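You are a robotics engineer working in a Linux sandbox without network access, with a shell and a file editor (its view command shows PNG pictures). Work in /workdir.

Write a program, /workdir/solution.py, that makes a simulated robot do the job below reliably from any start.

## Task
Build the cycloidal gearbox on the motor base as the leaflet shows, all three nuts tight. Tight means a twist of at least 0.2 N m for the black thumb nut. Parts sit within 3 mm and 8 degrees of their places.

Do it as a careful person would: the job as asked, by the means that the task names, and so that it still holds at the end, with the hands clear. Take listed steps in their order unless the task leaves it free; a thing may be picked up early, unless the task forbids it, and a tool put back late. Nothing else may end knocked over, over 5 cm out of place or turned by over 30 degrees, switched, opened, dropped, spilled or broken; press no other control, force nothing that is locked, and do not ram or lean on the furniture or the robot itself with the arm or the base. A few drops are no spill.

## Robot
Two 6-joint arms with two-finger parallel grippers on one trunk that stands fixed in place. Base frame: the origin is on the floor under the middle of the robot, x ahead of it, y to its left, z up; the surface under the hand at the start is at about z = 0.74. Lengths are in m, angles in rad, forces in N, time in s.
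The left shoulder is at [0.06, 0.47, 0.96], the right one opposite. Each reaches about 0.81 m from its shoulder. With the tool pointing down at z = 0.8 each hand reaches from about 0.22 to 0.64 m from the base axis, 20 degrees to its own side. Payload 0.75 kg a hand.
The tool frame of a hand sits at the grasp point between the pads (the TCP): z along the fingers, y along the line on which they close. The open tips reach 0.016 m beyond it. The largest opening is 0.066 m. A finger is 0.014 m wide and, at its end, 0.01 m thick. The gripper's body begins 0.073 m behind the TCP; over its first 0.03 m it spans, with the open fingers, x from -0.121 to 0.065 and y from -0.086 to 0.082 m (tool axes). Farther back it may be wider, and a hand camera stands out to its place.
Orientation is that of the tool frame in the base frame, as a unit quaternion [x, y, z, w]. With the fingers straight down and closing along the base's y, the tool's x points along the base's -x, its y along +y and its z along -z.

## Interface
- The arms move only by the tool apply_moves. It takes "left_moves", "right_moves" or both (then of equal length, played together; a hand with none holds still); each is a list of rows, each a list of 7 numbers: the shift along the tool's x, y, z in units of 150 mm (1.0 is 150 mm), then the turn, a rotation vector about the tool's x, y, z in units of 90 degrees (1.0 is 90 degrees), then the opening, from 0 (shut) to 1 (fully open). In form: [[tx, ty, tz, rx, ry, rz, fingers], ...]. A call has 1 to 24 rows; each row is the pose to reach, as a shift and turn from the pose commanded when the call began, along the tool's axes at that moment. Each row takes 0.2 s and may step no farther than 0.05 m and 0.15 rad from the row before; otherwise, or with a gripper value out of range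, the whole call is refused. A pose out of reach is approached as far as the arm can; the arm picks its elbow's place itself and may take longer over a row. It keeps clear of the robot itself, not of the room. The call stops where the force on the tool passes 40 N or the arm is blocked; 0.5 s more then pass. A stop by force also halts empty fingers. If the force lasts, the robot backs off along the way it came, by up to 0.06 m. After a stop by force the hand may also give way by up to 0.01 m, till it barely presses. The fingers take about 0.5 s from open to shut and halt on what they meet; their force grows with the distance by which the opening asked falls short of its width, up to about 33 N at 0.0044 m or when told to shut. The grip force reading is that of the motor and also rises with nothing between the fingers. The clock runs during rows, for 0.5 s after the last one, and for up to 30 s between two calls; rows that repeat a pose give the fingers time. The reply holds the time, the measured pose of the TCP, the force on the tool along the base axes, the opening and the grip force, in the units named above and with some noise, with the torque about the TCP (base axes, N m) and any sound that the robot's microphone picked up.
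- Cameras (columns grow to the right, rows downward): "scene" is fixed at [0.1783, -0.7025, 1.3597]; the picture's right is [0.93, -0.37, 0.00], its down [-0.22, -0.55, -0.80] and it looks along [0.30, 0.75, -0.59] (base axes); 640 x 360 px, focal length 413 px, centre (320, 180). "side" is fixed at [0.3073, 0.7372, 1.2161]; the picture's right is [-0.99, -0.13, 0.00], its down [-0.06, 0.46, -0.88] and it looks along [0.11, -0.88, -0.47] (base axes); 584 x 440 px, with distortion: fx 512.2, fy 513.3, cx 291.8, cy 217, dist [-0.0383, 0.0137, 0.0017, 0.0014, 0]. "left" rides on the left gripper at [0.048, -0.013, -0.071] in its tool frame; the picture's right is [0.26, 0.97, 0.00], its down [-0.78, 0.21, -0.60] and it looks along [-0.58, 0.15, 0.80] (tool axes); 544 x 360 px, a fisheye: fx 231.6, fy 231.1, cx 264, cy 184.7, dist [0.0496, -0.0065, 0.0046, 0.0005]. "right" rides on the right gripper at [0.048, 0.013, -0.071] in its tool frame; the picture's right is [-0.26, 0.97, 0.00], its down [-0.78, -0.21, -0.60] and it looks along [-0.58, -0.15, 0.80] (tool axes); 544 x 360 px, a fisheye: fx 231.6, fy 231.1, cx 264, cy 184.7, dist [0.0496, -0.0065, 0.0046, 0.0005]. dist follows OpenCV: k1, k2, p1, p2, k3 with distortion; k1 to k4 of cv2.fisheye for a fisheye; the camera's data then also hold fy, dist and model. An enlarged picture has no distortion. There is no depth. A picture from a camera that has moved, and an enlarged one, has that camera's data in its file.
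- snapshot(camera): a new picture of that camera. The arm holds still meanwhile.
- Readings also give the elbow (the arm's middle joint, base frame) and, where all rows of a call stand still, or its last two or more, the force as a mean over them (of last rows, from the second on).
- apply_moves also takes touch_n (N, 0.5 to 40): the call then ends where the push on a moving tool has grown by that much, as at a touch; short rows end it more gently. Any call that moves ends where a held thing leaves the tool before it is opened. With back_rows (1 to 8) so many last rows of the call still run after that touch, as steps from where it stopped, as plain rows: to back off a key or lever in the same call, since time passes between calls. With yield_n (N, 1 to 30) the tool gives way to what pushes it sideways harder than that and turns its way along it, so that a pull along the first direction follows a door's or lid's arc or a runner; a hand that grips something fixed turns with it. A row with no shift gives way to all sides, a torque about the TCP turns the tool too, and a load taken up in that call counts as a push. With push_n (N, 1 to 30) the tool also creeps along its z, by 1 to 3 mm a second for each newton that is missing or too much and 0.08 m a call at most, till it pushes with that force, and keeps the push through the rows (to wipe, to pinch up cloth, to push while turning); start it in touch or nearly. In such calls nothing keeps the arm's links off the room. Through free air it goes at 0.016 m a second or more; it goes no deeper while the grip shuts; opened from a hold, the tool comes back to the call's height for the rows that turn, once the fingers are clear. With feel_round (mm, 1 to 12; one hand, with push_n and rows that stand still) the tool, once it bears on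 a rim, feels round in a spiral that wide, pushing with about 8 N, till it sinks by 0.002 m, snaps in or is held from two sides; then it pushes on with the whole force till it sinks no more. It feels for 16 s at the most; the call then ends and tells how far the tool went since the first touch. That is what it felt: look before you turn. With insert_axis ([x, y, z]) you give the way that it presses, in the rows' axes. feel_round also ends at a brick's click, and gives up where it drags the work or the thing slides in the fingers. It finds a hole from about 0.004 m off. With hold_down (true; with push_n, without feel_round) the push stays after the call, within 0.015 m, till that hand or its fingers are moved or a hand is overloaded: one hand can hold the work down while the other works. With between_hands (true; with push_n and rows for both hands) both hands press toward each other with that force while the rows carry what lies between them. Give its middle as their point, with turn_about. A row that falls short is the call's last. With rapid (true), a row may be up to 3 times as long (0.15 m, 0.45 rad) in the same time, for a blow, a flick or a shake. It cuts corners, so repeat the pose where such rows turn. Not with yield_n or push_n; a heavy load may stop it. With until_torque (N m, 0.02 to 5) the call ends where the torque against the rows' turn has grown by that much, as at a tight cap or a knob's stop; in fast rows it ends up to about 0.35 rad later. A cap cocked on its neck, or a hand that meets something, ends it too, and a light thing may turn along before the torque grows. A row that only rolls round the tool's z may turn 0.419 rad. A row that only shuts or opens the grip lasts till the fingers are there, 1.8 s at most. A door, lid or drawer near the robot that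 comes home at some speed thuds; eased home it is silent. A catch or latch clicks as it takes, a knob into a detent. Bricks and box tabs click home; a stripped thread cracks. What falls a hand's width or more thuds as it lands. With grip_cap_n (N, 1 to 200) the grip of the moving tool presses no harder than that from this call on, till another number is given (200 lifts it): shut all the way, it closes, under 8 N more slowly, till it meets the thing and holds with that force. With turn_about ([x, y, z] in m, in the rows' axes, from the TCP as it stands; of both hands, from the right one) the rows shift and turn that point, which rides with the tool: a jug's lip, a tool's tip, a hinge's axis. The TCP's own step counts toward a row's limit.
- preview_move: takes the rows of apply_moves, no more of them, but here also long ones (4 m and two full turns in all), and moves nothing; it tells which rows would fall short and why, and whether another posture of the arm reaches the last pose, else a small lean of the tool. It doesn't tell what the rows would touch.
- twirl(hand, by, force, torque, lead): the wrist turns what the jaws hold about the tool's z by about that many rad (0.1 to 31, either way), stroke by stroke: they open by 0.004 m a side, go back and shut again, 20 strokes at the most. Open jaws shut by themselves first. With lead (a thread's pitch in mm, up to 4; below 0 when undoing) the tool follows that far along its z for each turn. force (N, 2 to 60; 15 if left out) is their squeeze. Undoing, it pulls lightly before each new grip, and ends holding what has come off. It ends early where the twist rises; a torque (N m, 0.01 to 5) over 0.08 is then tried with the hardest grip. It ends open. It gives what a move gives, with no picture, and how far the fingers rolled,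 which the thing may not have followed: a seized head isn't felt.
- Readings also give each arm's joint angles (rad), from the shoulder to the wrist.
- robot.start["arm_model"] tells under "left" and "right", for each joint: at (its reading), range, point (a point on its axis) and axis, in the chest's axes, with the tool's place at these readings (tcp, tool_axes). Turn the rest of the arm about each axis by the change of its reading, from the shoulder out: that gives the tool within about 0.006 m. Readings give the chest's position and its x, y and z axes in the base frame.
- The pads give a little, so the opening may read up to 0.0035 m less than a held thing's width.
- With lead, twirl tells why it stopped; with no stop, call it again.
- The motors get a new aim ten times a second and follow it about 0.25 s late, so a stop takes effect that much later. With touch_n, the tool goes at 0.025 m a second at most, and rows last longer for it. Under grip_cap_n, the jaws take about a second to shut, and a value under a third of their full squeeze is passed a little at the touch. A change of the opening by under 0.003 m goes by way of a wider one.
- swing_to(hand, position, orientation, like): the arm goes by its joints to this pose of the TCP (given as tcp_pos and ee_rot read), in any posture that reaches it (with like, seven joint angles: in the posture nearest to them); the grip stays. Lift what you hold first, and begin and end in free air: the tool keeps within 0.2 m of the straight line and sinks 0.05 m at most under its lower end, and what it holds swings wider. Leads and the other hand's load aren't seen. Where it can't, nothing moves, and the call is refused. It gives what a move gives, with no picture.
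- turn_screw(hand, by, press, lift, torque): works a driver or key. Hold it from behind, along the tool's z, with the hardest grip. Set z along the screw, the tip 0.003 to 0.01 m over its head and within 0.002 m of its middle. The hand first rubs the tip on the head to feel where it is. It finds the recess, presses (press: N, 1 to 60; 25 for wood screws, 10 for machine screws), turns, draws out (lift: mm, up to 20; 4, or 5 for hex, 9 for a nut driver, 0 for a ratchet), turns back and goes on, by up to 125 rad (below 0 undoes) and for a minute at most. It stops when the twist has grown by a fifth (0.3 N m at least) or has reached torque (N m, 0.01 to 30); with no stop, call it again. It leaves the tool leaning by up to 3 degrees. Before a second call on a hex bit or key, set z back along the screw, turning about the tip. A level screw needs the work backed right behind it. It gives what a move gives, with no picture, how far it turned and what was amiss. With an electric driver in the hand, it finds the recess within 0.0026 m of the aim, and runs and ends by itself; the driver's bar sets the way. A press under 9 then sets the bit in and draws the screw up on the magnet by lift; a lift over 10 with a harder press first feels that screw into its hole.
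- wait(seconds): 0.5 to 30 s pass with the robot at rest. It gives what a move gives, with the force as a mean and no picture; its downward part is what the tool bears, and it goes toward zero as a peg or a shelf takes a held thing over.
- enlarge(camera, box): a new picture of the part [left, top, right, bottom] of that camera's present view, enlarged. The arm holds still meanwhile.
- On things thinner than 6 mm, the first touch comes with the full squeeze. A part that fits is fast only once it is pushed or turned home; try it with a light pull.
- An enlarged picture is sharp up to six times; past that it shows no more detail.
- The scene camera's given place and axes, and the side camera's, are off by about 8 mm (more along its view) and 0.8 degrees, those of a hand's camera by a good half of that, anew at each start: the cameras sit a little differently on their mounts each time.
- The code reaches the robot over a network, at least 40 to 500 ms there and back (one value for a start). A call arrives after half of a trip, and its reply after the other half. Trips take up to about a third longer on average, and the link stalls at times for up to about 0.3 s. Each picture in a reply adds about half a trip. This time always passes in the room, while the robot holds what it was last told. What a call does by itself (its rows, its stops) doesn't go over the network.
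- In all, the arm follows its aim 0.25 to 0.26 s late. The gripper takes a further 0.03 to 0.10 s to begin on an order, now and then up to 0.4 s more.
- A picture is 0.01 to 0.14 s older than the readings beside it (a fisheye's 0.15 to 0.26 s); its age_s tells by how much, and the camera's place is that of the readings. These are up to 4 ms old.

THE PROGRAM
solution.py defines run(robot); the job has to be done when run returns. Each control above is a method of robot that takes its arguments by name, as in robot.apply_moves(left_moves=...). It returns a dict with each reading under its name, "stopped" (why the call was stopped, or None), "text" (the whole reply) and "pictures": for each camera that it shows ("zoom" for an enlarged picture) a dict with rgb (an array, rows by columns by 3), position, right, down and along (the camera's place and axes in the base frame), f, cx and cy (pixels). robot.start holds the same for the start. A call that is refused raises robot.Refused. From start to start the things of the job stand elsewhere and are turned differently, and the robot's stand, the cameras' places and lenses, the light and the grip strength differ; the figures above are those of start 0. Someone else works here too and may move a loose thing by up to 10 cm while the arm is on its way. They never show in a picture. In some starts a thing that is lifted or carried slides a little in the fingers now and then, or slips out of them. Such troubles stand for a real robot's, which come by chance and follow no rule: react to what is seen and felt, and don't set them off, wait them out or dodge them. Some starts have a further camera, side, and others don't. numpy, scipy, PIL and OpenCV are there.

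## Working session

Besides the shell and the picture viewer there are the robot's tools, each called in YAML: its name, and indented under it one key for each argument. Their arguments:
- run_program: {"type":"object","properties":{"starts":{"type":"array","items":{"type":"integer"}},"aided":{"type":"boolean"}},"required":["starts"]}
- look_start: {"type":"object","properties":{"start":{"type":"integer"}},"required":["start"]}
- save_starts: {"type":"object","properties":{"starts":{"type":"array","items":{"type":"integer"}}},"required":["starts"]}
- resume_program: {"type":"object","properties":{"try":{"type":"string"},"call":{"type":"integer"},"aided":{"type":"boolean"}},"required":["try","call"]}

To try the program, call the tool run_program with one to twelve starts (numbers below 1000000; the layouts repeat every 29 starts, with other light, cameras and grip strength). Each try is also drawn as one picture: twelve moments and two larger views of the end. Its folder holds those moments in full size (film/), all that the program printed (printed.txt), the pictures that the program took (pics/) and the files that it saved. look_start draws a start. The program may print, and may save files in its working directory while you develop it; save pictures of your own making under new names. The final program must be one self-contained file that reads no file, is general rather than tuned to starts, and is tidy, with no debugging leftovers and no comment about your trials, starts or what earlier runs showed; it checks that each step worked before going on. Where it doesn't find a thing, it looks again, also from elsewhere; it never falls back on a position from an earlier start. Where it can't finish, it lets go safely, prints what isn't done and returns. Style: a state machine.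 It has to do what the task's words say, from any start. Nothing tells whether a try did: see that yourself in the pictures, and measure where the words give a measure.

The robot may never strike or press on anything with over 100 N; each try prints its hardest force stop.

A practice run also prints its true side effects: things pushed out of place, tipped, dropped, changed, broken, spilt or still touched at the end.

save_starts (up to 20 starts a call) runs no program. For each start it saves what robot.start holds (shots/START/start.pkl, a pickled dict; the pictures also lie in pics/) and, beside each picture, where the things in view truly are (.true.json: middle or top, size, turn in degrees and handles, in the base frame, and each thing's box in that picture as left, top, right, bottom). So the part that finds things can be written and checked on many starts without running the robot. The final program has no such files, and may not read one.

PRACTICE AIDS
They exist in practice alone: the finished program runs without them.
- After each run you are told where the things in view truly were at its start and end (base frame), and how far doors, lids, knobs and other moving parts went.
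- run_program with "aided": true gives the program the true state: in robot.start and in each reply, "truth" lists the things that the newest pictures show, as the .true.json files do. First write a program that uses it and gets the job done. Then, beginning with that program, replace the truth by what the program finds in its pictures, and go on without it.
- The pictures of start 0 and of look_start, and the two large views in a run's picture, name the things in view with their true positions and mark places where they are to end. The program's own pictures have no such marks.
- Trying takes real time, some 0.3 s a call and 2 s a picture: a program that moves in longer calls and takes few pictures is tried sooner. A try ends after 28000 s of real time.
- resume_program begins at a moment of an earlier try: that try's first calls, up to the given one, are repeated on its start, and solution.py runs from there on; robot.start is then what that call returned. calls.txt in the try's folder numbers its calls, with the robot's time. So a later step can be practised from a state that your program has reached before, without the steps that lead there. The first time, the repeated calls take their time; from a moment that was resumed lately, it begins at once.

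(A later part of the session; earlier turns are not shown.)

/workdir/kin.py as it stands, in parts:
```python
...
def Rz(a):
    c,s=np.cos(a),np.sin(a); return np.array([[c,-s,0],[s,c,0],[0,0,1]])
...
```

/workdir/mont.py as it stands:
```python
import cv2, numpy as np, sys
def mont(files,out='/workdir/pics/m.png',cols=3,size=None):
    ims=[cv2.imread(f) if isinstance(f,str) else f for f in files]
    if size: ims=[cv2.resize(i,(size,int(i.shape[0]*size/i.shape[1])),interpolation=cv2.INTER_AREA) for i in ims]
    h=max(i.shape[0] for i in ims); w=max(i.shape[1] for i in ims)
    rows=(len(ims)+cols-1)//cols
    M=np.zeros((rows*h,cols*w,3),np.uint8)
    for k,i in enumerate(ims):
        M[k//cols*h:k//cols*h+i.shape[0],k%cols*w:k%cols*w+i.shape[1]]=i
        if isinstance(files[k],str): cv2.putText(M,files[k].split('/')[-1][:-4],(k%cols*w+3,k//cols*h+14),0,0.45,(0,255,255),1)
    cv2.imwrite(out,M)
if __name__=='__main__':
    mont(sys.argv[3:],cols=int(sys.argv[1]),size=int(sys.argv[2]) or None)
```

```bash
cd /workdir; d=$(ls -d runs/* | tail -1); head -75 $d/printed.txt | cut -c1-170; ls $d
```

```text
1 goq left t 1.6 dt 0.8 cmd [0.3  0.38 1.05] err [ 2.9 -4.1 -1.5] dq [ -8.2293  20.3312 -13.3356  -5.       3.4118  -9.2293] F [6.7, -3.5, 4.1] w 0.0663 None
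2 goq right t 3.2 dt 0.8 cmd [ 0.2837 -0.0503  0.9713] err [  1.4435   0.8321 -10.9919] dq [-1.9988 24.9447 -2.3323 -2.4132 -2.7902  0.2041] F [6.2, 12.6, 1.8] w 0.0662 N
3 wait right t 4.3 dt 0.6 cmd [ 0.2837 -0.0503  0.9713] err [  1.3435   0.7321 -11.0919] dq [-1.9988 24.9447 -2.3323 -2.4132 -2.7902  0.2041] F [7.0, 12.0, 0.8] w 0.0662 
5 goq right t 6.9 dt 1.2 cmd [ 0.3844 -0.0012  0.9092] err [-1.4824 -0.6544  1.5519] dq [  1.3768 -11.818   18.3063   2.4866  -7.5577   3.8631] F [-12.3, -17.5, -3.3] w 0
6 wait right t 8.0 dt 1.0 cmd [ 0.3844 -0.0012  0.9092] err [-1.1824 -0.4544  1.9519] dq [ 1.3768 -9.818  14.3063  2.4866 -5.5577  3.8631] F [-13.5, -18.5, -4.0] w 0.0662
8 goq right t 10.3 dt 1.0 cmd [ 0.3945 -0.0341  0.9773] err [ -0.0484   0.9717 -17.3719] dq [  0.3133  53.2509 -43.1876   1.1638  26.6332  -3.6635] F [-1.5, -1.1, -3.9] w
9 wait right t 11.4 dt 0.5 cmd [ 0.3945 -0.0341  0.9773] err [  0.0516   0.9717 -16.9719] dq [  0.3133  53.2509 -43.1876   1.1638  26.6332  -3.6635] F [3.3, 4.1, -3.0] w 
11 goq right t 14.9 dt 1.5 cmd [ 0.3765 -0.0163  0.8929] err [  0.0845  -1.4397 -15.1185] dq [ -3.2108  35.0159 -13.857    1.6262  11.2604   4.739 ] F [13.3, 16.4, 0.2] w
12 wait right t 16.0 dt 0.9 cmd [ 0.3765 -0.0163  0.8929] err [ -0.1155  -1.5397 -15.0185] dq [ -3.2108  35.0159 -13.857    1.6262  11.2604   4.739 ] F [10.1, 15.5, -0.4]
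14 goq right t 16.9 dt 0.5 cmd [ 0.3534 -0.001   0.8929] err [ -0.2424  -2.5918 -17.5185] dq [-2.2108 28.0159  5.143   1.6262 -3.7396  0.739 ] F [11.3, 18.7, 0.6] w 0.066
15 goq right t 18.1 dt 0.6 cmd [ 0.3765 -0.0163  0.8929] err [ -2.4155  -2.2397 -16.8185] dq [ 0.7892 25.0159 11.143   1.6262 -5.7396 -2.261 ] F [5.2, 7.4, -2.4] w 0.0662
17 goq right t 19.1 dt 0.6 cmd [ 0.3988 -0.0326  0.8929] err [ -1.4975  -1.6535 -11.1185] dq [-0.2108 23.0159 -4.857   3.6262  8.2604 -4.261 ] F [-5.8, -7.5, -3.3] w 0.06
18 goq right t 20.2 dt 0.6 cmd [ 0.3765 -0.0163  0.8929] err [ 2.0845 -1.2397 -8.6185] dq [ -5.2108  25.0159 -15.857    0.6262  10.2604  -1.261 ] F [-6.4, -9.3, -3.6] w 0
20 goq right t 21.4 dt 0.6 cmd [ 0.3742 -0.0196  0.8654] err [0.6998 2.176  5.4476] dq [  1.7892  -0.9841 -16.857    0.6262  10.2604   2.739 ] F [-5.6, -8.4, 0.9] w 0.066
21 goq right t 22.6 dt 0.6 cmd [ 0.3765 -0.0163  0.8929] err [ -1.8155  -1.0397 -15.7185] dq [ 1.7892 30.0159 -2.857   0.6262  3.2604  2.739 ] F [12.5, 18.6, -0.7] w 0.06
23 goq right t 23.5 dt 0.5 cmd [ 0.378  -0.0141  0.9207] err [ -1.7392  -1.0217 -22.2522] dq [ 0.7892 45.0159 -6.857   1.6262  6.2604  2.739 ] F [-2.1, -1.7, -6.0] w 0.06
24 goq right t 24.9 dt 0.7 cmd [ 0.3765 -0.0163  0.8929] err [0.3845 1.8603 2.4815] dq [ 0.7892  0.0159 -9.857   1.6262  3.2604  2.739 ] F [-3.4, -5.9, 0.2] w 0.0662 None
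26 goq right t 25.8 dt 0.5 cmd [ 0.3695 -0.0263  0.8783] err [2.6861 5.2869 7.4318] dq [  0.7892   4.0159 -33.857    1.6262  11.2604   2.739 ] F [1.7, 3.3, 2.1] w 0.0662 
27 goq right t 27.0 dt 0.8 cmd [ 0.3765 -0.0163  0.8929] err [-0.1155  0.2603  0.6815] dq [  0.7892   6.0159 -11.857    0.6262  11.2604   2.739 ] F [-10.2, -13.5, -1.8] w
29 goq right t 27.9 dt 0.5 cmd [ 0.3831 -0.0068  0.9082] err [-0.1892  0.5465  0.6384] dq [  0.7892   6.0159 -12.857   -1.3738  11.2604   2.739 ] F [-10.4, -15.6, -2.0] w
30 goq right t 29.1 dt 0.6 cmd [ 0.3765 -0.0163  0.8929] err [1.7845 2.5603 2.9815] dq [  0.7892   6.0159 -20.857    0.6262   8.2604   2.739 ] F [3.2, 6.4, 4.1] w 0.0662 
32 goq right t 30.0 dt 0.5 cmd [ 0.3684 -0.0106  0.8932] err [1.3815 0.5664 0.0225] dq [  0.7892   6.0159 -11.857   -4.3738   4.2604   0.739 ] F [4.0, 5.4, 2.4] w 0.0662 
33 goq right t 31.2 dt 0.6 cmd [ 0.3765 -0.0163  0.8929] err [-0.2155  1.4603 -0.4185] dq [ 0.7892  6.0159 -9.857   3.6262  6.2604 -1.261 ] F [4.1, 6.2, 2.4] w 0.0662 Non
35 goq right t 32.3 dt 0.5 cmd [ 0.3846 -0.0219  0.8932] err [-0.7484  1.3039 -0.3506] dq [ 0.7892  6.0159 -9.857   4.6262  8.2604 -1.261 ] F [0.3, 0.9, 0.6] w 0.0662 Non
36 goq right t 33.5 dt 0.6 cmd [ 0.3765 -0.0163  0.8929] err [ 0.9845  0.6603 -0.8185] dq [ 0.7892  6.0159 -8.857  -3.3738  3.2604  0.739 ] F [6.2, 8.6, 3.7] w 0.0662 Non
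38 goq right t 34.4 dt 0.5 cmd [ 0.3708 -0.0244  0.8931] err [ 1.5037  1.1479 -0.9981] dq [ 0.7892  6.0159 -8.857  -3.3738  0.2604  0.739 ] F [-0.4, -0.1, 0.5] w 0.0662 N
39 goq right t 35.6 dt 0.6 cmd [ 0.3765 -0.0163  0.8929] err [-0.8155 -0.0397 -2.0185] dq [ 0.7892  6.0159 -4.857   1.6262  4.2604  0.739 ] F [4.3, 6.3, 2.1] w 0.0662 Non
41 goq right t 36.5 dt 0.5 cmd [ 0.3822 -0.0081  0.8932] err [-2.1333 -1.2241 -1.7382] dq [ 0.7892  7.0159 -6.857   0.6262 16.2604  0.739 ] F [-8.8, -11.9, -2.3] w 0.0662
42 goq right t 37.7 dt 0.8 cmd [ 0.3765 -0.0163  0.8929] err [ 0.4845  2.2603 -1.5185] dq [ 1.7892  7.0159 -6.857   0.6262 -3.7396  0.739 ] F [0.0, 1.1, 1.2] w 0.0662 Non
44 goq right t 38.6 dt 0.5 cmd [ 0.3765 -0.0163  0.8929] err [-0.6155  0.9603 -1.6185] dq [ 1.7892  7.0159 -6.857   0.6262  4.2604 -0.261 ] F [-6.3, -8.5, -1.9] w 0.0662 
45 goq right t 39.8 dt 0.6 cmd [ 0.3765 -0.0163  0.8929] err [-0.8155  0.4603 -3.7185] dq [ 1.7892  7.0159  0.143   0.6262 -2.7396 11.739 ] F [2.4, 2.9, 0.0] w 0.0662 Non
47 goq right t 41.0 dt 0.6 cmd [ 0.3765 -0.0163  0.8929] err [-1.2155 -0.0397 -3.6185] dq [1.7892 7.0159 0.143  0.6262 1.2604 5.739 ] F [-4.9, -6.8, -2.1] w 0.0662 None
48 goq right t 42.2 dt 0.6 cmd [ 0.3765 -0.0163  0.8929] err [-1.5155 -0.4397 -3.0185] dq [ 1.7892  7.0159 -1.857   0.6262  6.2604 -6.261 ] F [-7.6, -11.8, -2.9] w 0.0662
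50 goq right t 44.9 dt 1.3 cmd [ 0.325  -0.1429  0.9374] err [-1.0751  0.9464 -7.0318] dq [ 3.9182 18.0715 -2.9126 -1.6102  0.9879  1.3466] F [6.9, 8.2, -0.5] w 0.0662 No
51 wait right t 46.0 dt 0.5 cmd [ 0.325  -0.1429  0.9374] err [-1.0751  0.7464 -7.1318] dq [ 3.9182 18.0715 -2.9126 -1.6102  0.9879  1.3466] F [7.8, 8.8, -0.7] w 0.0662 N
53 goq right t 47.9 dt 0.9 cmd [ 0.3727 -0.0042  0.8921] err [-1.6814 -0.4731  0.0048] dq [ 0.4629 -7.9356 15.4295  3.251  -8.8962  6.2469] F [-9.5, -15.6, -2.5] w 0.0662
54 wait right t 49.0 dt 0.8 cmd [ 0.3727 -0.0042  0.8921] err [-1.5814 -0.2731  0.2048] dq [ 0.4629 -7.9356 13.4295  3.251  -6.8962  6.2469] F [-9.4, -15.2, -1.5] w 0.066
56 goq right t 51.7 dt 1.3 cmd [ 0.376  -0.1051  0.8939] err [ -1.2297   1.682  -12.4646] dq [ 2.7964 29.3103 -6.9526  0.3477 -2.2537  2.1822] F [8.6, 11.3, -1.5] w 0.066
57 wait right t 52.8 dt 0.5 cmd [ 0.376  -0.1051  0.8939] err [ -1.3297   1.582  -12.3646] dq [ 2.7964 29.3103 -4.9526  0.3477 -2.2537  2.1822] F [8.4, 10.3, -1.8] w 0.06
59 goq right t 54.3 dt 0.7 cmd [ 0.4188 -0.0268  0.8887] err [-0.614  -0.0059  2.8738] dq [-0.1486 -4.3156 -1.9507  1.1336  6.7204  5.2159] F [-11.3, -14.7, -1.7] w 0.066
60 wait right t 55.4 dt 0.9 cmd [ 0.4188 -0.0268  0.8887] err [-0.514   0.2941  3.0738] dq [-0.1486 -4.3156 -3.9507  1.1336  6.7204  5.2159] F [-10.8, -13.3, -0.9] w 0.06
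62 goq right t 59.1 dt 2.4 cmd [ 0.3037 -0.081   0.9932] err [ 0.996   0.678  -6.6074] dq [-0.4978 18.0085 -5.4362  0.0108  3.4715 -1.0678] F [5.1, 11.3, 1.4] w 0.0662 No
63 wait right t 60.2 dt 0.6 cmd [ 0.3037 -0.081   0.9932] err [ 0.596   0.678  -6.7074] dq [-0.4978 18.0085 -3.4362  0.0108  3.4715 -1.0678] F [5.7, 9.0, 0.2] w 0.0662 No
65 goq right t 61.2 dt 0.5 cmd [ 0.284  -0.0693  0.9932] err [ 0.7436  0.784  -5.9074] dq [ 1.5022 17.0085 -3.4362 -2.9892  3.4715  5.9322] F [4.9, 9.8, -0.1] w 0.0662 No
66 goq right t 62.4 dt 0.6 cmd [ 0.3037 -0.081   0.9932] err [-2.404   0.078  -7.0074] dq [ 4.5022 11.0085  3.5638  0.0108  1.4715  2.9322] F [5.5, 10.6, 2.1] w 0.0662 No
68 goq right t 63.3 dt 0.6 cmd [ 0.3228 -0.0936  0.9932] err [-3.2424  0.4443 -6.9074] dq [ 7.5022 11.0085  5.5638  0.0108  1.4715  0.9322] F [3.7, 7.6, -0.6] w 0.0662 No
69 goq right t 64.5 dt 0.7 cmd [ 0.3037 -0.081   0.9932] err [ 0.596  -2.222  -7.0074] dq [-2.4978 11.0085  5.5638 -0.9892  1.4715  2.9322] F [5.2, 6.6, -1.4] w 0.0662 No
71 goq right t 65.4 dt 0.5 cmd [ 0.3042 -0.08    0.9703] err [-0.8103 -2.3846  8.4121] dq [ -0.4978 -22.9915   5.5638   2.0108   1.4715  -3.0678] F [-0.2, -2.1, 2.8] w 0.
72 goq right t 66.6 dt 0.9 cmd [ 0.3037 -0.081   0.9932] err [-0.604  -2.522  -8.1074] dq [-0.4978 11.0085  5.5638  0.0108  5.4715 -3.0678] F [3.2, 5.0, -3.1] w 0.0662 No
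74 goq right t 67.5 dt 0.5 cmd [ 0.3027 -0.083   1.016 ] err [-0.5649 -1.8469 -6.7439] dq [-0.4978  9.0085  7.5638 -0.9892  3.4715  2.9322] F [5.3, 9.8, 1.8] w 0.0662 Non
75 goq right t 68.7 dt 0.7 cmd [ 0.3037 -0.081   0.9932] err [-0.804  -2.622   5.6926] dq [ -0.4978 -17.9915   7.5638  -0.9892   0.4715   3.9322] F [-0.9, -2.9, 1.5] w 0.
77 goq right t 69.7 dt 0.5 cmd [ 0.2974 -0.093   0.9748] err [0.4974 2.3558 9.4379] dq [  2.5022 -12.9915  -9.4362  -2.9892   0.4715   5.9322] F [1.8, 2.1, 4.8] w 0.0662 
78 goq right t 70.8 dt 0.7 cmd [ 0.3037 -0.081   0.9932] err [-2.904  -2.122   2.5926] dq [  6.5022 -10.9915   5.5638  -4.9892   8.4715   7.9322] F [-3.8, -9.5, -3.5] w 0
80 goq right t 71.8 dt 0.5 cmd [ 0.3096 -0.0698  1.0123] err [-3.3682 -3.269   0.2938] dq [ 4.5022 -9.9915 10.5638 -2.9892  8.4715  5.9322] F [-4.8, -7.0, -2.7] w 0.0662 
81 goq right t 73.0 dt 0.7 cmd [ 0.3037 -0.081   0.9932] err [-0.904   1.678   8.2926] dq [  4.5022  -9.9915 -10.4362  -2.9892   8.4715   7.9322] F [2.3, 2.1, 2.9] w 0.06
83 goq right t 73.9 dt 0.6 cmd [ 0.2971 -0.078   0.9917] err [-0.7053  1.3042  7.876 ] dq [  4.5022  -9.9915 -10.4362  -5.9892   8.4715   5.9322] F [-0.9, 1.0, 1.9] w 0.0
84 goq right t 75.1 dt 0.8 cmd [ 0.3037 -0.081   0.9932] err [-1.904   0.678   5.4926] dq [ 4.5022 -9.9915 -3.4362  2.0108  7.4715  3.9322] F [0.5, 2.6, 4.0] w 0.0662 Non
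86 goq right t 76.0 dt 0.5 cmd [ 0.3103 -0.0838  0.995 ] err [-1.7737  0.921   5.3649] dq [ 4.5022 -9.9915 -3.4362  5.0108  3.4715  3.9322] F [0.6, 2.0, 3.4] w 0.0662 Non
87 goq right t 77.2 dt 0.9 cmd [ 0.3037 -0.081   0.9932] err [-0.604   0.278   5.4926] dq [ 2.5022 -9.9915 -3.4362 -0.9892  1.4715  2.9322] F [-1.1, -0.1, 3.1] w 0.0662 N
89 goq right t 78.1 dt 0.6 cmd [ 0.3008 -0.0897  0.9893] err [-0.2428  1.699   5.7342] dq [ 2.5022 -9.9915 -3.4362  0.0108 -4.5285  0.9322] F [0.7, 1.1, 1.7] w 0.0662 Non
90 goq right t 79.3 dt 0.7 cmd [ 0.3037 -0.081   0.9932] err [-1.404  -0.422   4.2926] dq [ 2.5022 -9.9915 -1.4362  2.0108  7.4715  0.9322] F [-0.1, 0.6, 2.4] w 0.0662 No
92 goq right t 80.2 dt 0.6 cmd [ 0.3064 -0.0724  0.9976] err [-0.6863 -0.9886  4.511 ] dq [ 2.5022 -9.9915 -1.4362 -4.9892  8.4715  5.9322] F [0.7, -0.5, 3.9] w 0.0662 No
93 goq right t 81.5 dt 0.7 cmd [ 0.3037 -0.081   0.9932] err [-0.604  -0.022   4.6926] dq [ 2.5022 -9.9915 -1.4362 -2.9892  1.4715  5.9322] F [-0.8, -3.3, -0.1] w 0.0662 
95 goq right t 82.4 dt 0.5 cmd [ 0.3037 -0.081   0.9932] err [-0.904  -0.022   4.3926] dq [ 0.5022 -9.9915 -1.4362  2.0108  1.4715 -9.0678] F [-1.3, -0.9, 1.8] w 0.0662 N
96 goq right t 83.6 dt 0.6 cmd [ 0.3037 -0.081   0.9932] err [ 0.396  -0.322   4.2926] dq [-0.4978 -7.9915 -1.4362 -2.9892  0.4715  9.9322] F [0.9, 0.2, 2.0] w 0.0662 Non
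98 goq right t 84.5 dt 0.5 cmd [ 0.3037 -0.081   0.9932] err [ 0.296  -0.422   3.9926] dq [-0.4978 -7.9915  0.5638 -2.9892  0.4715  8.9322] F [1.1, 0.9, 1.5] w 0.0662 Non
99 goq right t 85.7 dt 0.6 cmd [ 0.3037 -0.081   0.9932] err [-0.404  -0.622   3.4926] dq [-0.4978 -7.9915  0.5638  0.0108  1.4715 -6.0678] F [0.7, 0.9, 2.4] w 0.0662 Non
101 goq right t 88.2 dt 1.2 cmd [ 0.3904 -0.0433  0.8857] err [0.5112 0.0552 2.6379] dq [-1.5137 -2.9339 -5.2787  2.4198  7.5338 -0.5685] F [-10.5, -12.0, -0.9] w 0.0662 
102 wait right t 89.3 dt 0.9 cmd [ 0.3904 -0.0433  0.8857] err [0.9112 0.4552 2.4379] dq [-1.5137 -0.9339 -7.2787  2.4198  7.5338 -0.5685] F [-9.8, -11.7, -1.0] w 0.0662 
104 goq right t 91.7 dt 1.4 cmd [ 0.2514 -0.033   0.9626] err [  2.1605   0.2625 -11.3893] dq [-3.0768 24.3411 -0.0564 -2.6541 -6.7323 -3.9047] F [7.1, 14.6, 0.2] w 0.066
105 wait right t 92.7 dt 0.6 cmd [ 0.2514 -0.033   0.9626] err [  1.9605   0.0625 -11.2893] dq [-3.0768 24.3411 -0.0564 -2.6541 -6.7323 -3.9047] F [6.4, 12.2, -0.3] w 0.0
107 goq right t 95.5 dt 1.4 cmd [ 0.4152 -0.0093  0.8884] err [-2.216   0.9419  0.7467] dq [  3.3366 -12.2178  21.3644   0.1533 -12.336    6.6179] F [-13.9, -19.1, -2.4] 
108 wait right t 96.6 dt 1.0 cmd [ 0.4152 -0.0093  0.8884] err [-1.916   1.0419  0.8467] dq [  3.3366 -12.2178  20.3644   0.1533 -12.336    6.6179] F [-13.4, -17.2, -1.8]
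110 goq right t 98.3 dt 0.8 cmd [ 0.347  -0.0937  0.9951] err [ -0.2247   2.2389 -11.8889] dq [  1.1712  28.873   -4.1054   3.8757   2.4255 -10.1736] F [8.9, 9.5, 1.6] w 
111 wait right t 99.4 dt 0.6 cmd [ 0.347  -0.0937  0.9951] err [ -0.5247   1.8389 -11.9889] dq [  1.1712  26.873   -2.1054   3.8757   2.4255 -10.1736] F [7.8, 9.6, 2.4] w
calls.txt
film
film.png
log.pkl
pics
printed.txt
solution.py
```

```bash
cd /workdir; python3 - <<'EOF'
import pickle,cv2
from mont import mont
L,M=pickle.load(open('runs/005_start0/log.pkl','rb'))
ims=[l['pic']['rgb'][:,:,::-1] for l in L if l['tag']=='cal']
print(len(ims),[l['pic']['f'] for l in L if l['tag']=='cal'])
mont(ims[::5],cols=3)
EOF
```

```text
44 [887.3, 551.9, 647.0, 435.5, 838.6, 506.6, 642.5, 447.1, 882.0, 493.2, 987.3, 438.2, 864.8, 437.4, 985.4, 503.3, 980.7, 450.7, 942.0, 457.7, 741.0, 446.9, 716.7, 442.9, 1055.4, 485.2, 707.3, 486.8, 676.4, 447.7, 742.6, 486.0, 833.8, 458.8, 1116.3, 443.1, 738.4, 424.0, 757.4, 468.4, 860.5, 386.6, 780.5, 461.5]
```

View /workdir/pics/m.png

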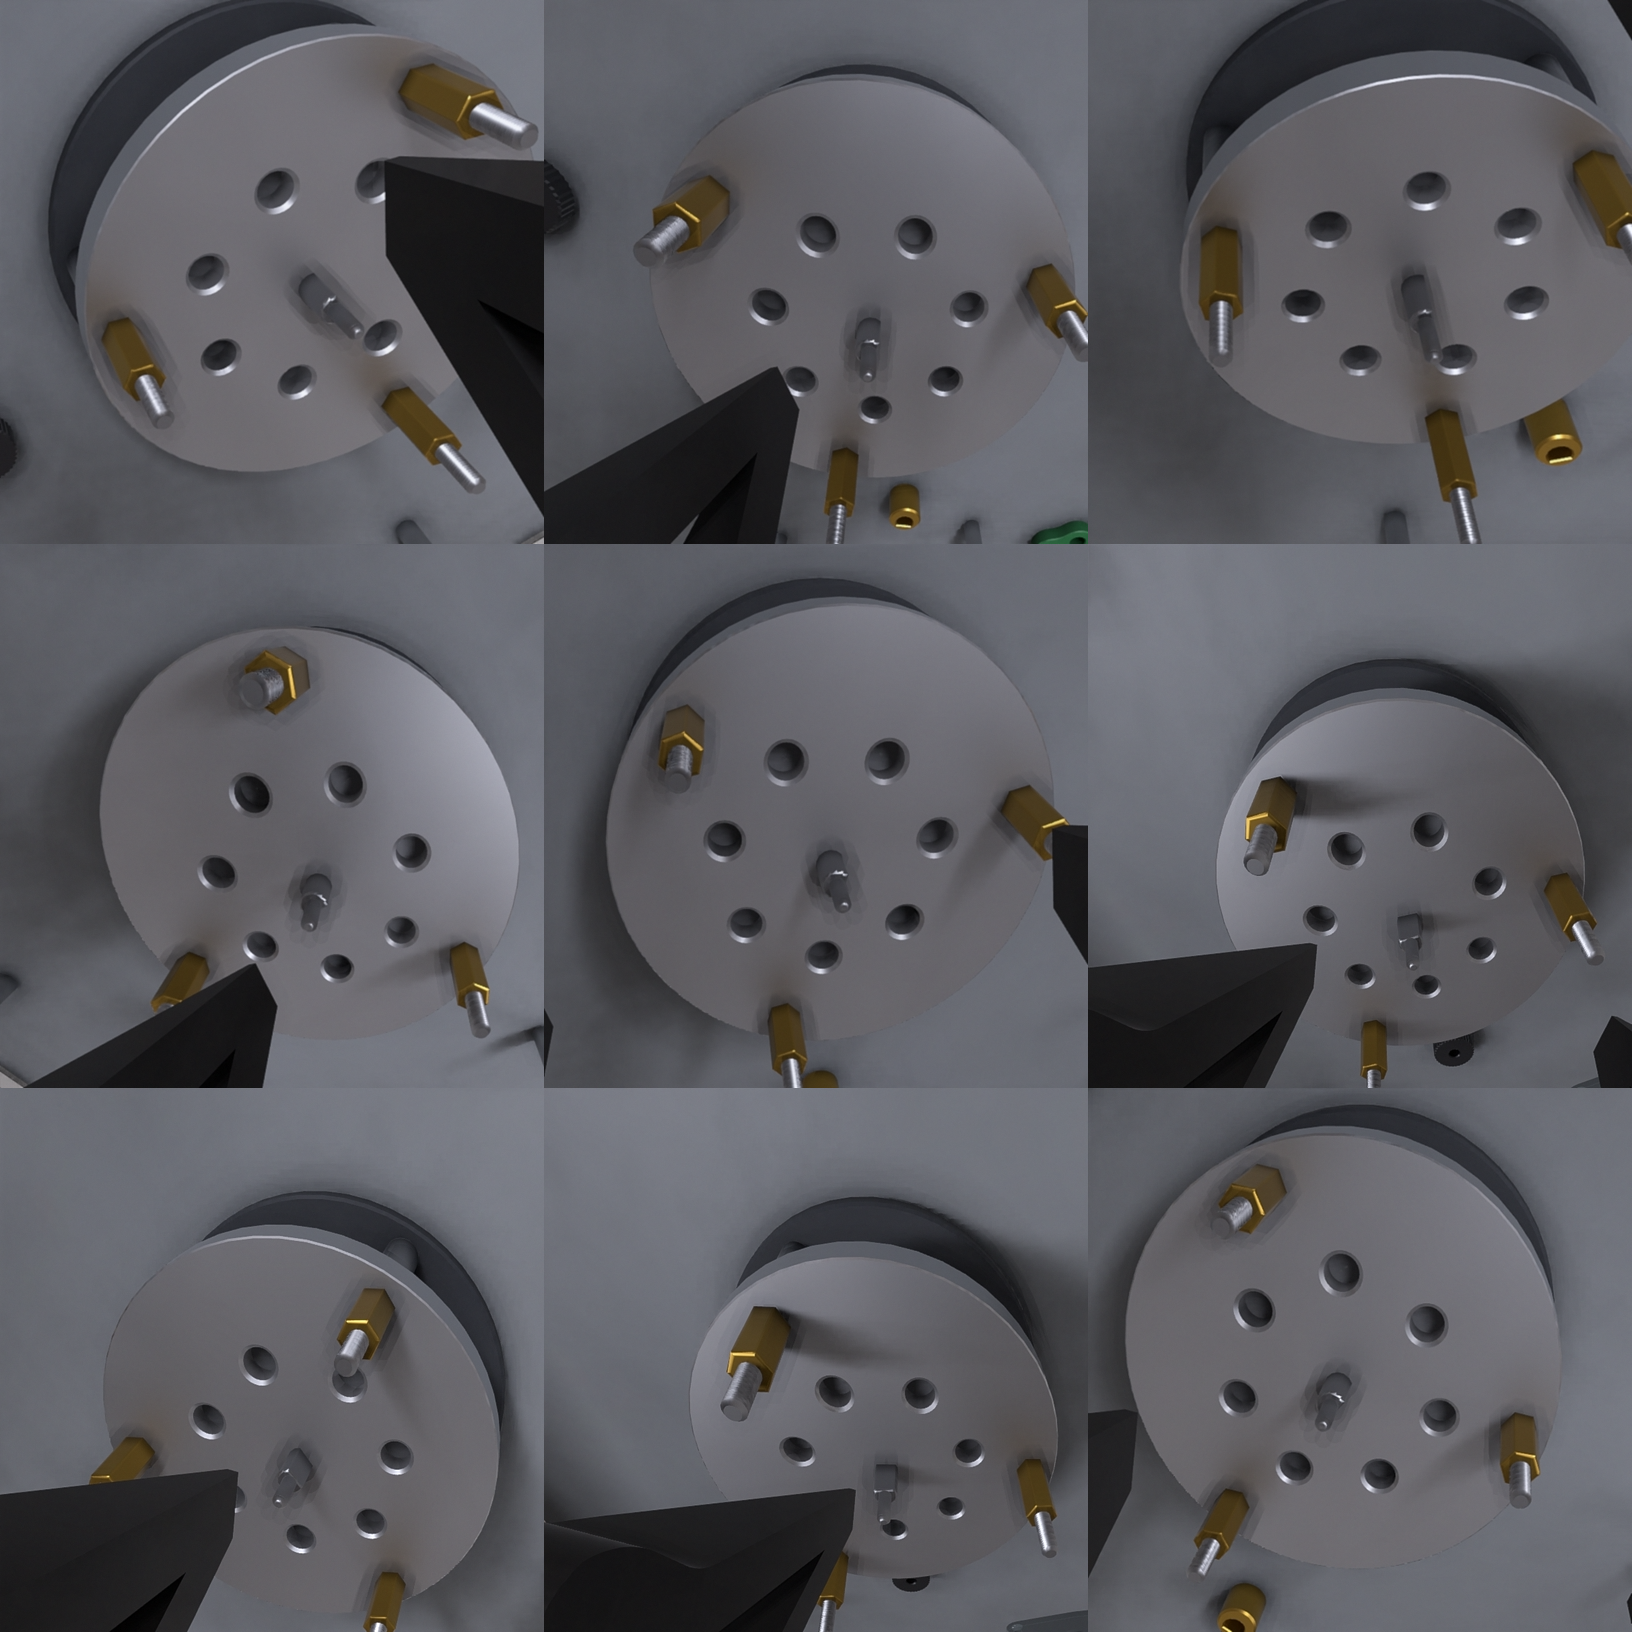

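```bash
cd /workdir; cat > vis0.py <<'EOF'
import numpy as np, cv2, pickle
from kin import *
np.set_printoptions(suppress=True,precision=4,linewidth=200)
class View:
    def __init__(s,pic):
        s.rgb=pic['rgb']; s.h,s.w=s.rgb.shape[:2]
        s.t=np.array(pic['position'],float); M=np.array([pic['right'],pic['down'],pic['along']],float).T
        u,_,v=np.linalg.svd(M); s.R=u@v
        s.f=np.array([pic['f'],pic.get('fy',pic['f'])]); s.c=np.array([pic['cx'],pic['cy']])-0.5
        s.model=pic.get('model'); s.dist=pic.get('dist')
        s.log=cv2.GaussianBlur(np.log(s.rgb.astype(np.float32)+12),(0,0),0.8)
    def pix(s,C):
        if s.model=='fisheye':
            r=np.hypot(C[...,0],C[...,1]); t=np.arctan2(r,C[...,2]); k=s.dist; t2=t*t
            return s.c+s.f*C[...,:2]*(t*(1+t2*(k[0]+t2*(k[1]+t2*(k[2]+t2*k[3]))))/np.maximum(r,1e-9))[...,None]
        u=C[...,:2]/np.maximum(C[...,2:],1e-4)
        if s.dist is not None:
            k1,k2,p1,p2,k3=s.dist; x,y=u[...,0],u[...,1]; r2=np.minimum(x*x+y*y,2); g=1+r2*(k1+r2*(k2+r2*k3))
            u=np.stack([x*g+2*p1*x*y+p2*(r2+2*x*x),y*g+p1*(r2+2*y*y)+2*p2*x*y],-1)
        return s.c+s.f*u
    def project(s,P): return s.pix((np.asarray(P)-s.t)@s.R)
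    def ray(s,uv):
        u=(np.asarray(uv,float)-s.c)/s.f
        d=np.concatenate([u,np.ones(u.shape[:-1]+(1,))],-1)@s.R.T
        return d/np.linalg.norm(d,axis=-1,keepdims=True)
    def onplane(s,uv,z):
        d=s.ray(uv); return s.t+d*((z-s.t[2])/d[...,2:])
    def top(s,c,z,half,res,img=None):
        g=np.arange(-half,half+res/2,res); X,Y=np.meshgrid(g+c[0],g+c[1])
        u=s.project(np.stack([X,Y,np.full_like(X,z)],-1)).astype(np.float32)
        return cv2.remap(s.rgb if img is None else img,u[...,0],u[...,1],cv2.INTER_LINEAR)
EOF
python3 - <<'EOF'
from vis0 import *
from mont import mont
L,M=pickle.load(open('runs/005_start0/log.pkl','rb'))
V=[View(l['pic']) for l in L if l['tag']=='cal']
ims=[v.top([0.405,-0.02],0.80,0.09,0.0005)[:,:,::-1].copy() for v in V[::3][:12]]
for i in ims: cv2.circle(i,(180,180),136,(0,0,255)); cv2.circle(i,(180,180),2,(0,0,255))
mont(ims,cols=4)
EOF
```

```text
(no output)
```

View /workdir/pics/m.png

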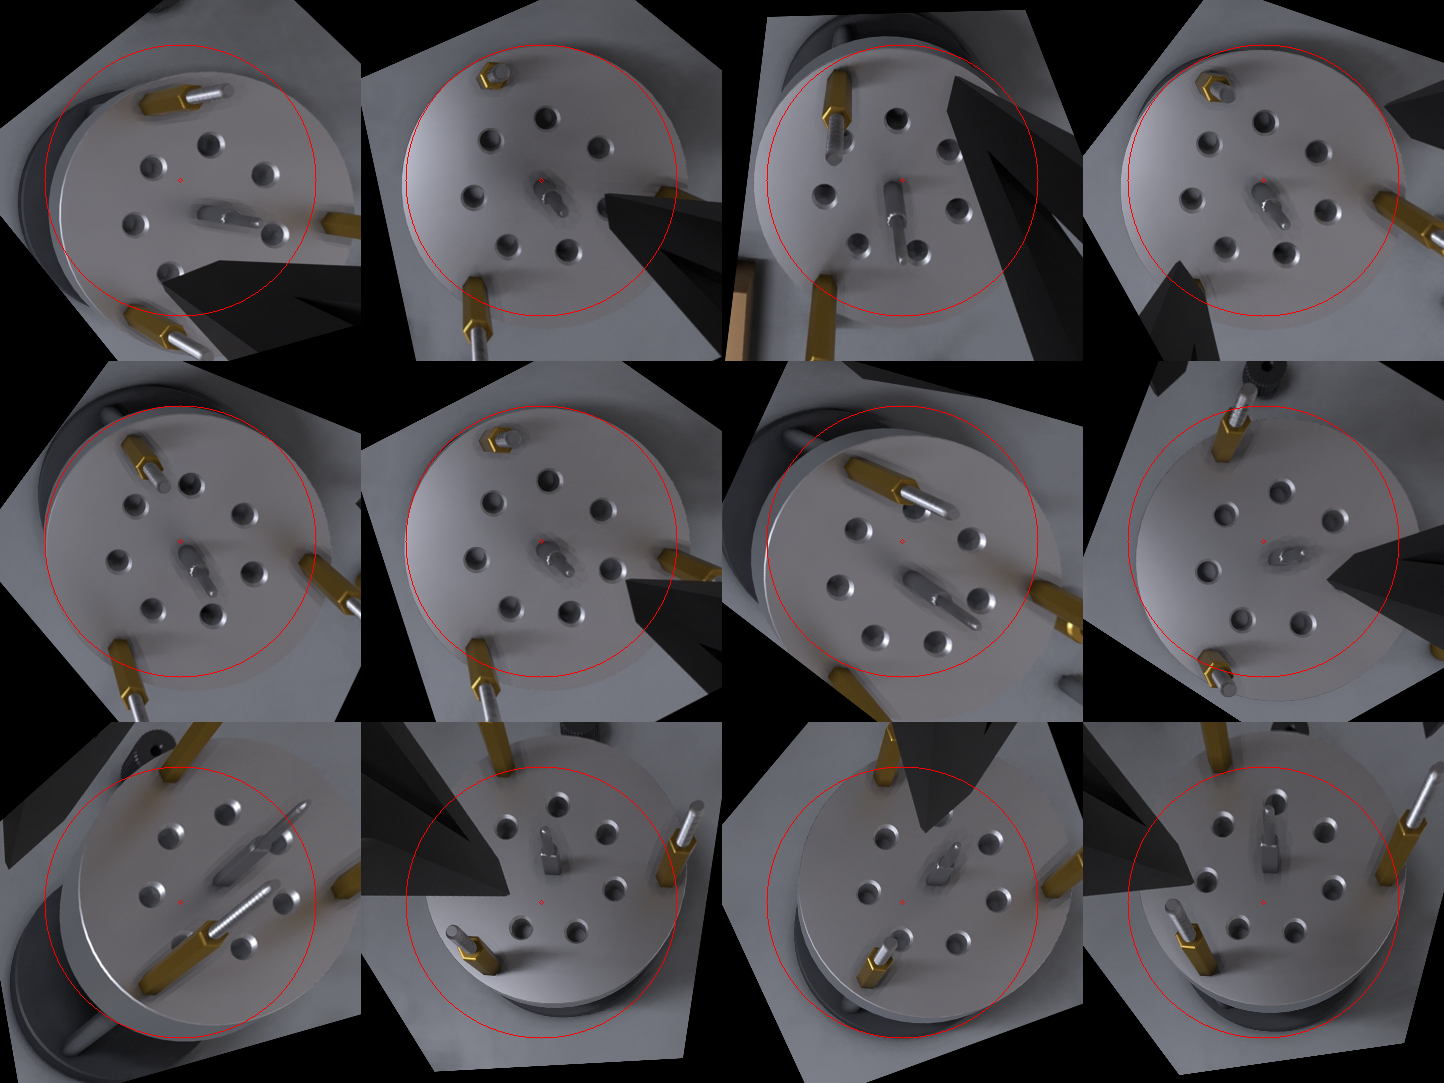

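```bash
cd /workdir; cat > fit0.py <<'EOF'
from vis0 import *
def circle(c,r,z,n):
    a=(np.arange(n)+.5)*2*np.pi/n
    return np.c_[c[0]+r*np.cos(a),c[1]+r*np.sin(a),np.full(n,z)],np.c_[-np.sin(a),np.cos(a),0*a]
def line(a,b,n,m=0.1):
    a=np.array(a,float);b=np.array(b,float);u=np.linspace(m,1-m,n)[:,None]
    return a+u*(b-a),np.tile((b-a)/np.linalg.norm(b-a),(n,1))
def sides(c,r,z0,z1,eye,n):
    d=eye[:2]-c; D=np.linalg.norm(d)
    if D<1.3*r: return np.zeros((0,3)),np.zeros((0,3))
    a=np.arctan2(d[1],d[0]); b=np.arccos(r/D)
    o=[line([*(c+r*np.array([np.cos(a+s*b),np.sin(a+s*b)])),z0],[*(c+r*np.array([np.cos(a+s*b),np.sin(a+s*b)])),z1],n) for s in(1,-1)]
    return np.vstack([x[0] for x in o]),np.vstack([x[1] for x in o])
def hidden(P,eye,cyls):
    H=np.zeros(len(P),bool); d=eye-P
    for cx,cy,r,z0,z1 in cyls:
        a=np.clip((z0-P[:,2])/d[:,2],0,1); b=np.clip((z1-P[:,2])/d[:,2],0,1); a,b=np.minimum(a,b),np.maximum(a,b)
        e=np.array([cx,cy])-P[:,:2]; u=np.clip((e*d[:,:2]).sum(1)/((d[:,:2]**2).sum(1)+1e-12),a,b)
        H|=(b>a+1e-6)&(np.linalg.norm(e-u[:,None]*d[:,:2],axis=1)<r)
    return H
def pol(r,a): return np.array([r*np.cos(a),r*np.sin(a)])
G=dict(R=0.068,ring=0.034,ho=0.0064,hi=0.0052,hd=0.0012,hph=-np.pi/2,post=0.058,hex=0.0062,hexz=0.030,stud=0.003,top=0.049,hexph=0.,th=0.010,ch=0.0005,footz=-0.056,footR=0.068)
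def base_model(eye,G,keep=None):
    out=[]
    posts=[pol(G['post'],k*2*np.pi/3) for k in range(3)]
    occ=[(*p,0.0075,0,0.031) for p in posts]+[(*p,0.004,0,0.05) for p in posts]+[(0,0,0.005,0,0.017),(0,0,0.003,0,0.032)]
    def add(PT,g,vis=None,cyl=occ):
        P,T=PT; v=~hidden(P,eye,cyl)
        if vis is not None: v&=vis
        out.append((P,T,np.full(len(P),g),v))
    for k in range(7):
        c=pol(G['ring'],G['hph']+k*2*np.pi/7)
        add(circle(c,G['ho'],0,20),0); add(circle(c,G['hi'],-G['hd'],20),1)
    P,T=circle([0,0],G['R'],-G['ch'],120); face=((eye-P)[:,:2]*P[:,:2]).sum(1)/0.068/np.linalg.norm(eye-P,axis=1)
    add((P,T),2,face<-0.05)
    add(circle([0,0],G['R'],-G['th'],120),3,face>0.15)
    P,T=circle([0,0],G['footR'],G['footz'],120); face=((eye-P)[:,:2]*P[:,:2]).sum(1)/0.068/np.linalg.norm(eye-P,axis=1)
    add((P,T),6,face>0.1,occ+[(0,0,0.07,-0.012,0)])
    for i,p in enumerate(posts):
        oth=[o for j,o in enumerate(occ) if j not in(i,i+3)]
        V=[p+pol(G['hex'],G['hexph']+k*np.pi/3) for k in range(6)]
        fv=[(eye[:2]-(V[k]+V[(k+1)%6])/2)@((V[k]+V[(k+1)%6])/2-p)>0 for k in range(6)]
        for k in range(6):
            add(line([*V[k],0],[*V[k],G['hexz']],8),4,np.full(8,fv[k]!=fv[k-1]),oth)
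            add(line([*V[k],0],[*V[(k+1)%6],0],3,.2),7,np.full(3,fv[k]),oth)
            add(line([*V[k],G['hexz']],[*V[(k+1)%6],G['hexz']],3,.2),8,np.full(3,not fv[k]),oth+[(*p,0.0035,0.03,0.05)])
        add(sides(p,G['stud'],G['hexz']+.002,G['top']-0.002,eye,6),5,None,oth)
    P,T,g,v=[np.concatenate([o[i] for o in out]) for i in range(4)]
    return P,T,g,v
def search(view,u,n,sig,rng=None):
    rng=rng or int(np.ceil(2.5*sig))+1
    s=np.arange(-rng-1,rng+1.01,0.5,dtype=np.float32); t=np.c_[-n[:,1],n[:,0]]
    prof=0
    for k in(-1.5,0,1.5):
        q=(u[:,None]+k*t[:,None]+s[None,:,None]*n[:,None]).astype(np.float32)
        prof=prof+cv2.remap(view.log,q[...,0],q[...,1],cv2.INTER_LINEAR,borderMode=cv2.BORDER_REPLICATE)/3
    g=np.sqrt(((prof[:,2:]-prof[:,:-2])**2).mean(-1)); s=s[1:-1]
    peak=(g[:,1:-1]>=g[:,2:])&(g[:,1:-1]>=g[:,:-2])
    sc=np.sqrt(g[:,1:-1])*peak*np.exp(-.5*(s[1:-1]/sig)**2); i=sc.argmax(1)+1; r=np.arange(len(u))
    a,b,c=g[r,i-1],g[r,i],g[r,i+1]
    return s[i]+0.25*np.clip((a-c)/np.minimum(a-2*b+c,-1e-9),-1,1),b*(sc.max(1)>0)
def dark(view):
    if not hasattr(view,'mask'):
        g=cv2.GaussianBlur(view.rgb.astype(np.float32).mean(2),(0,0),2); m=(g<0.5*np.median(g)).astype(np.uint8)
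        m=cv2.morphologyEx(m,cv2.MORPH_OPEN,np.ones((15,15),np.uint8)); n,l=cv2.connectedComponents(m)
        m=np.isin(l,[k for k in np.unique(np.r_[l[-1],l[200:,0],l[200:,-1]]) if k]).astype(np.uint8)
        view.mask=cv2.dilate(m,np.ones((11,11),np.uint8))>0
    return view.mask
def measure(view,R,t,model,sig):
    eye=R.T@(view.t-t); P,T,g,v=model(eye); W=P@R.T+t
    u=view.project(W); d=view.project(W+1e-4*T@R.T)-u; n=np.c_[-d[:,1],d[:,0]]/np.maximum(np.linalg.norm(d,axis=1,keepdims=True),1e-9)
    v=v&(u[:,0]>3)&(u[:,1]>3)&(u[:,0]<view.w-4)&(u[:,1]<view.h-4)
    ui=np.clip(u.round().astype(int),0,[view.w-1,view.h-1]); v&=~dark(view)[ui[:,1],ui[:,0]]
    idx=np.nonzero(v)[0]; s,a=search(view,u[idx],n[idx],sig)
    return idx,P[idx],u[idx]+s[:,None]*n[idx],n[idx],a,g[idx]
def fit(view,R,t,model,sigs):
    for sig in sigs:
        idx,P,e,n,a,g=measure(view,R,t,model,sig)
        for it in range(4):
            W=P@R.T+t; u=view.project(W); r=((e-u)*n).sum(1)
            D=np.stack([((view.project(W+d*1e-5)-u)*n).sum(1)/1e-5 for d in np.eye(3)],1)
            J=np.c_[D,np.cross(W-t,D)]
            w=np.minimum(a/0.03,1)/(1+(r/max(0.4*sig,0.4))**2)**2
            H=(J*w[:,None]).T@J+np.diag([1e3]*3+[10]*3); x=np.linalg.solve(H,J.T@(w*r))
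            t=t+x[:3]; R=Rot.from_rotvec(x[3:]).as_matrix()@R
    return R,t,r,g,a
def draw(view,R,t,model,k=1):
    im=cv2.resize(view.rgb[:,:,::-1],None,fx=k,fy=k,interpolation=cv2.INTER_CUBIC); P,T,g,v=model(R.T@(view.t-t))
    for u in view.project(P[v]@R.T+t): cv2.circle(im,tuple(np.round((u+.5)*k-.5).astype(int).tolist()),1 if k>1 else 0,(0,0,255),-1)
    return im
def ring_init(view,c,z):
    res=0.001; g=view.top(c,z,0.08,res,view.log).mean(2)
    d=np.clip(cv2.GaussianBlur(g,(0,0),6)-cv2.GaussianBlur(g,(0,0),2.5),-0.1,0.15); d=d-cv2.GaussianBlur(d,(0,0),8)
    best=(-1,)
    for sc in(0.94,1,1.06,1.12):
      for ph in np.radians([-4,0,4]):
        S=sum(np.roll(d,-np.round(pol(34*sc,ph-np.pi/2+k*2*np.pi/7))[::-1].astype(int),(0,1)) for k in range(7))[45:-45,45:-45]
        j=np.unravel_index(S.argmax(),S.shape)
        if S.max()>best[0]: best=(S.max(),sc,ph,np.array(j[::-1])+45-80)
    _,sc,ph,o=best; p=np.r_[c+o*res,z]
    return Rz(ph),view.t+(p-view.t)/sc
EOF
python3 - <<'EOF'
from fit0 import *
from mont import mont
L,M=pickle.load(open('runs/005_start0/log.pkl','rb'))
V=[View(l['pic']) for l in L if l['tag']=='cal']
ims=[]
for v in V[::5]:
    R,t=ring_init(v,np.array([0.405,-0.02]),0.80)
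    m=lambda e:base_model(e,G)
    R,t,r,g,a=fit(v,R,t,m,[8,6,4,4,3,2,2,1.5])
    print(t,np.degrees(Rot.from_matrix(R).as_rotvec()),np.median(abs(r)))
    ims.append(draw(v,R,t,m))
mont(ims,cols=3)
EOF
```

```text
[ 0.4074 -0.0078  0.8109] [-0.4164 -1.5386  3.944 ] 0.92103250523802
[ 0.4083 -0.012   0.8001] [-1.4169 -2.3644  3.6829] 1.0377426220699095
[0.4146 0.0014 0.8009] [0.3725 0.1809 5.4241] 0.9043856673651199
[ 0.4034 -0.0169  0.7974] [ 1.0344 -0.261   4.1891] 0.9905339089939592
[ 0.4032 -0.0146  0.8002] [-1.1149 -1.3025  3.3053] 0.9528102662243514
[ 0.4069 -0.0423  0.7912] [ 0.2149 -2.7883  6.5277] 0.9979912978426375
[ 0.4234 -0.0341  0.7936] [-0.7308 -1.8438  4.371 ] 0.5346557079793224
[ 0.4113 -0.0405  0.7964] [-1.2041  2.0556  1.7055] 0.8382859681117774
[ 0.4156 -0.0274  0.787 ] [-1.2628  0.9801  2.5034] 0.9389799642967931
```

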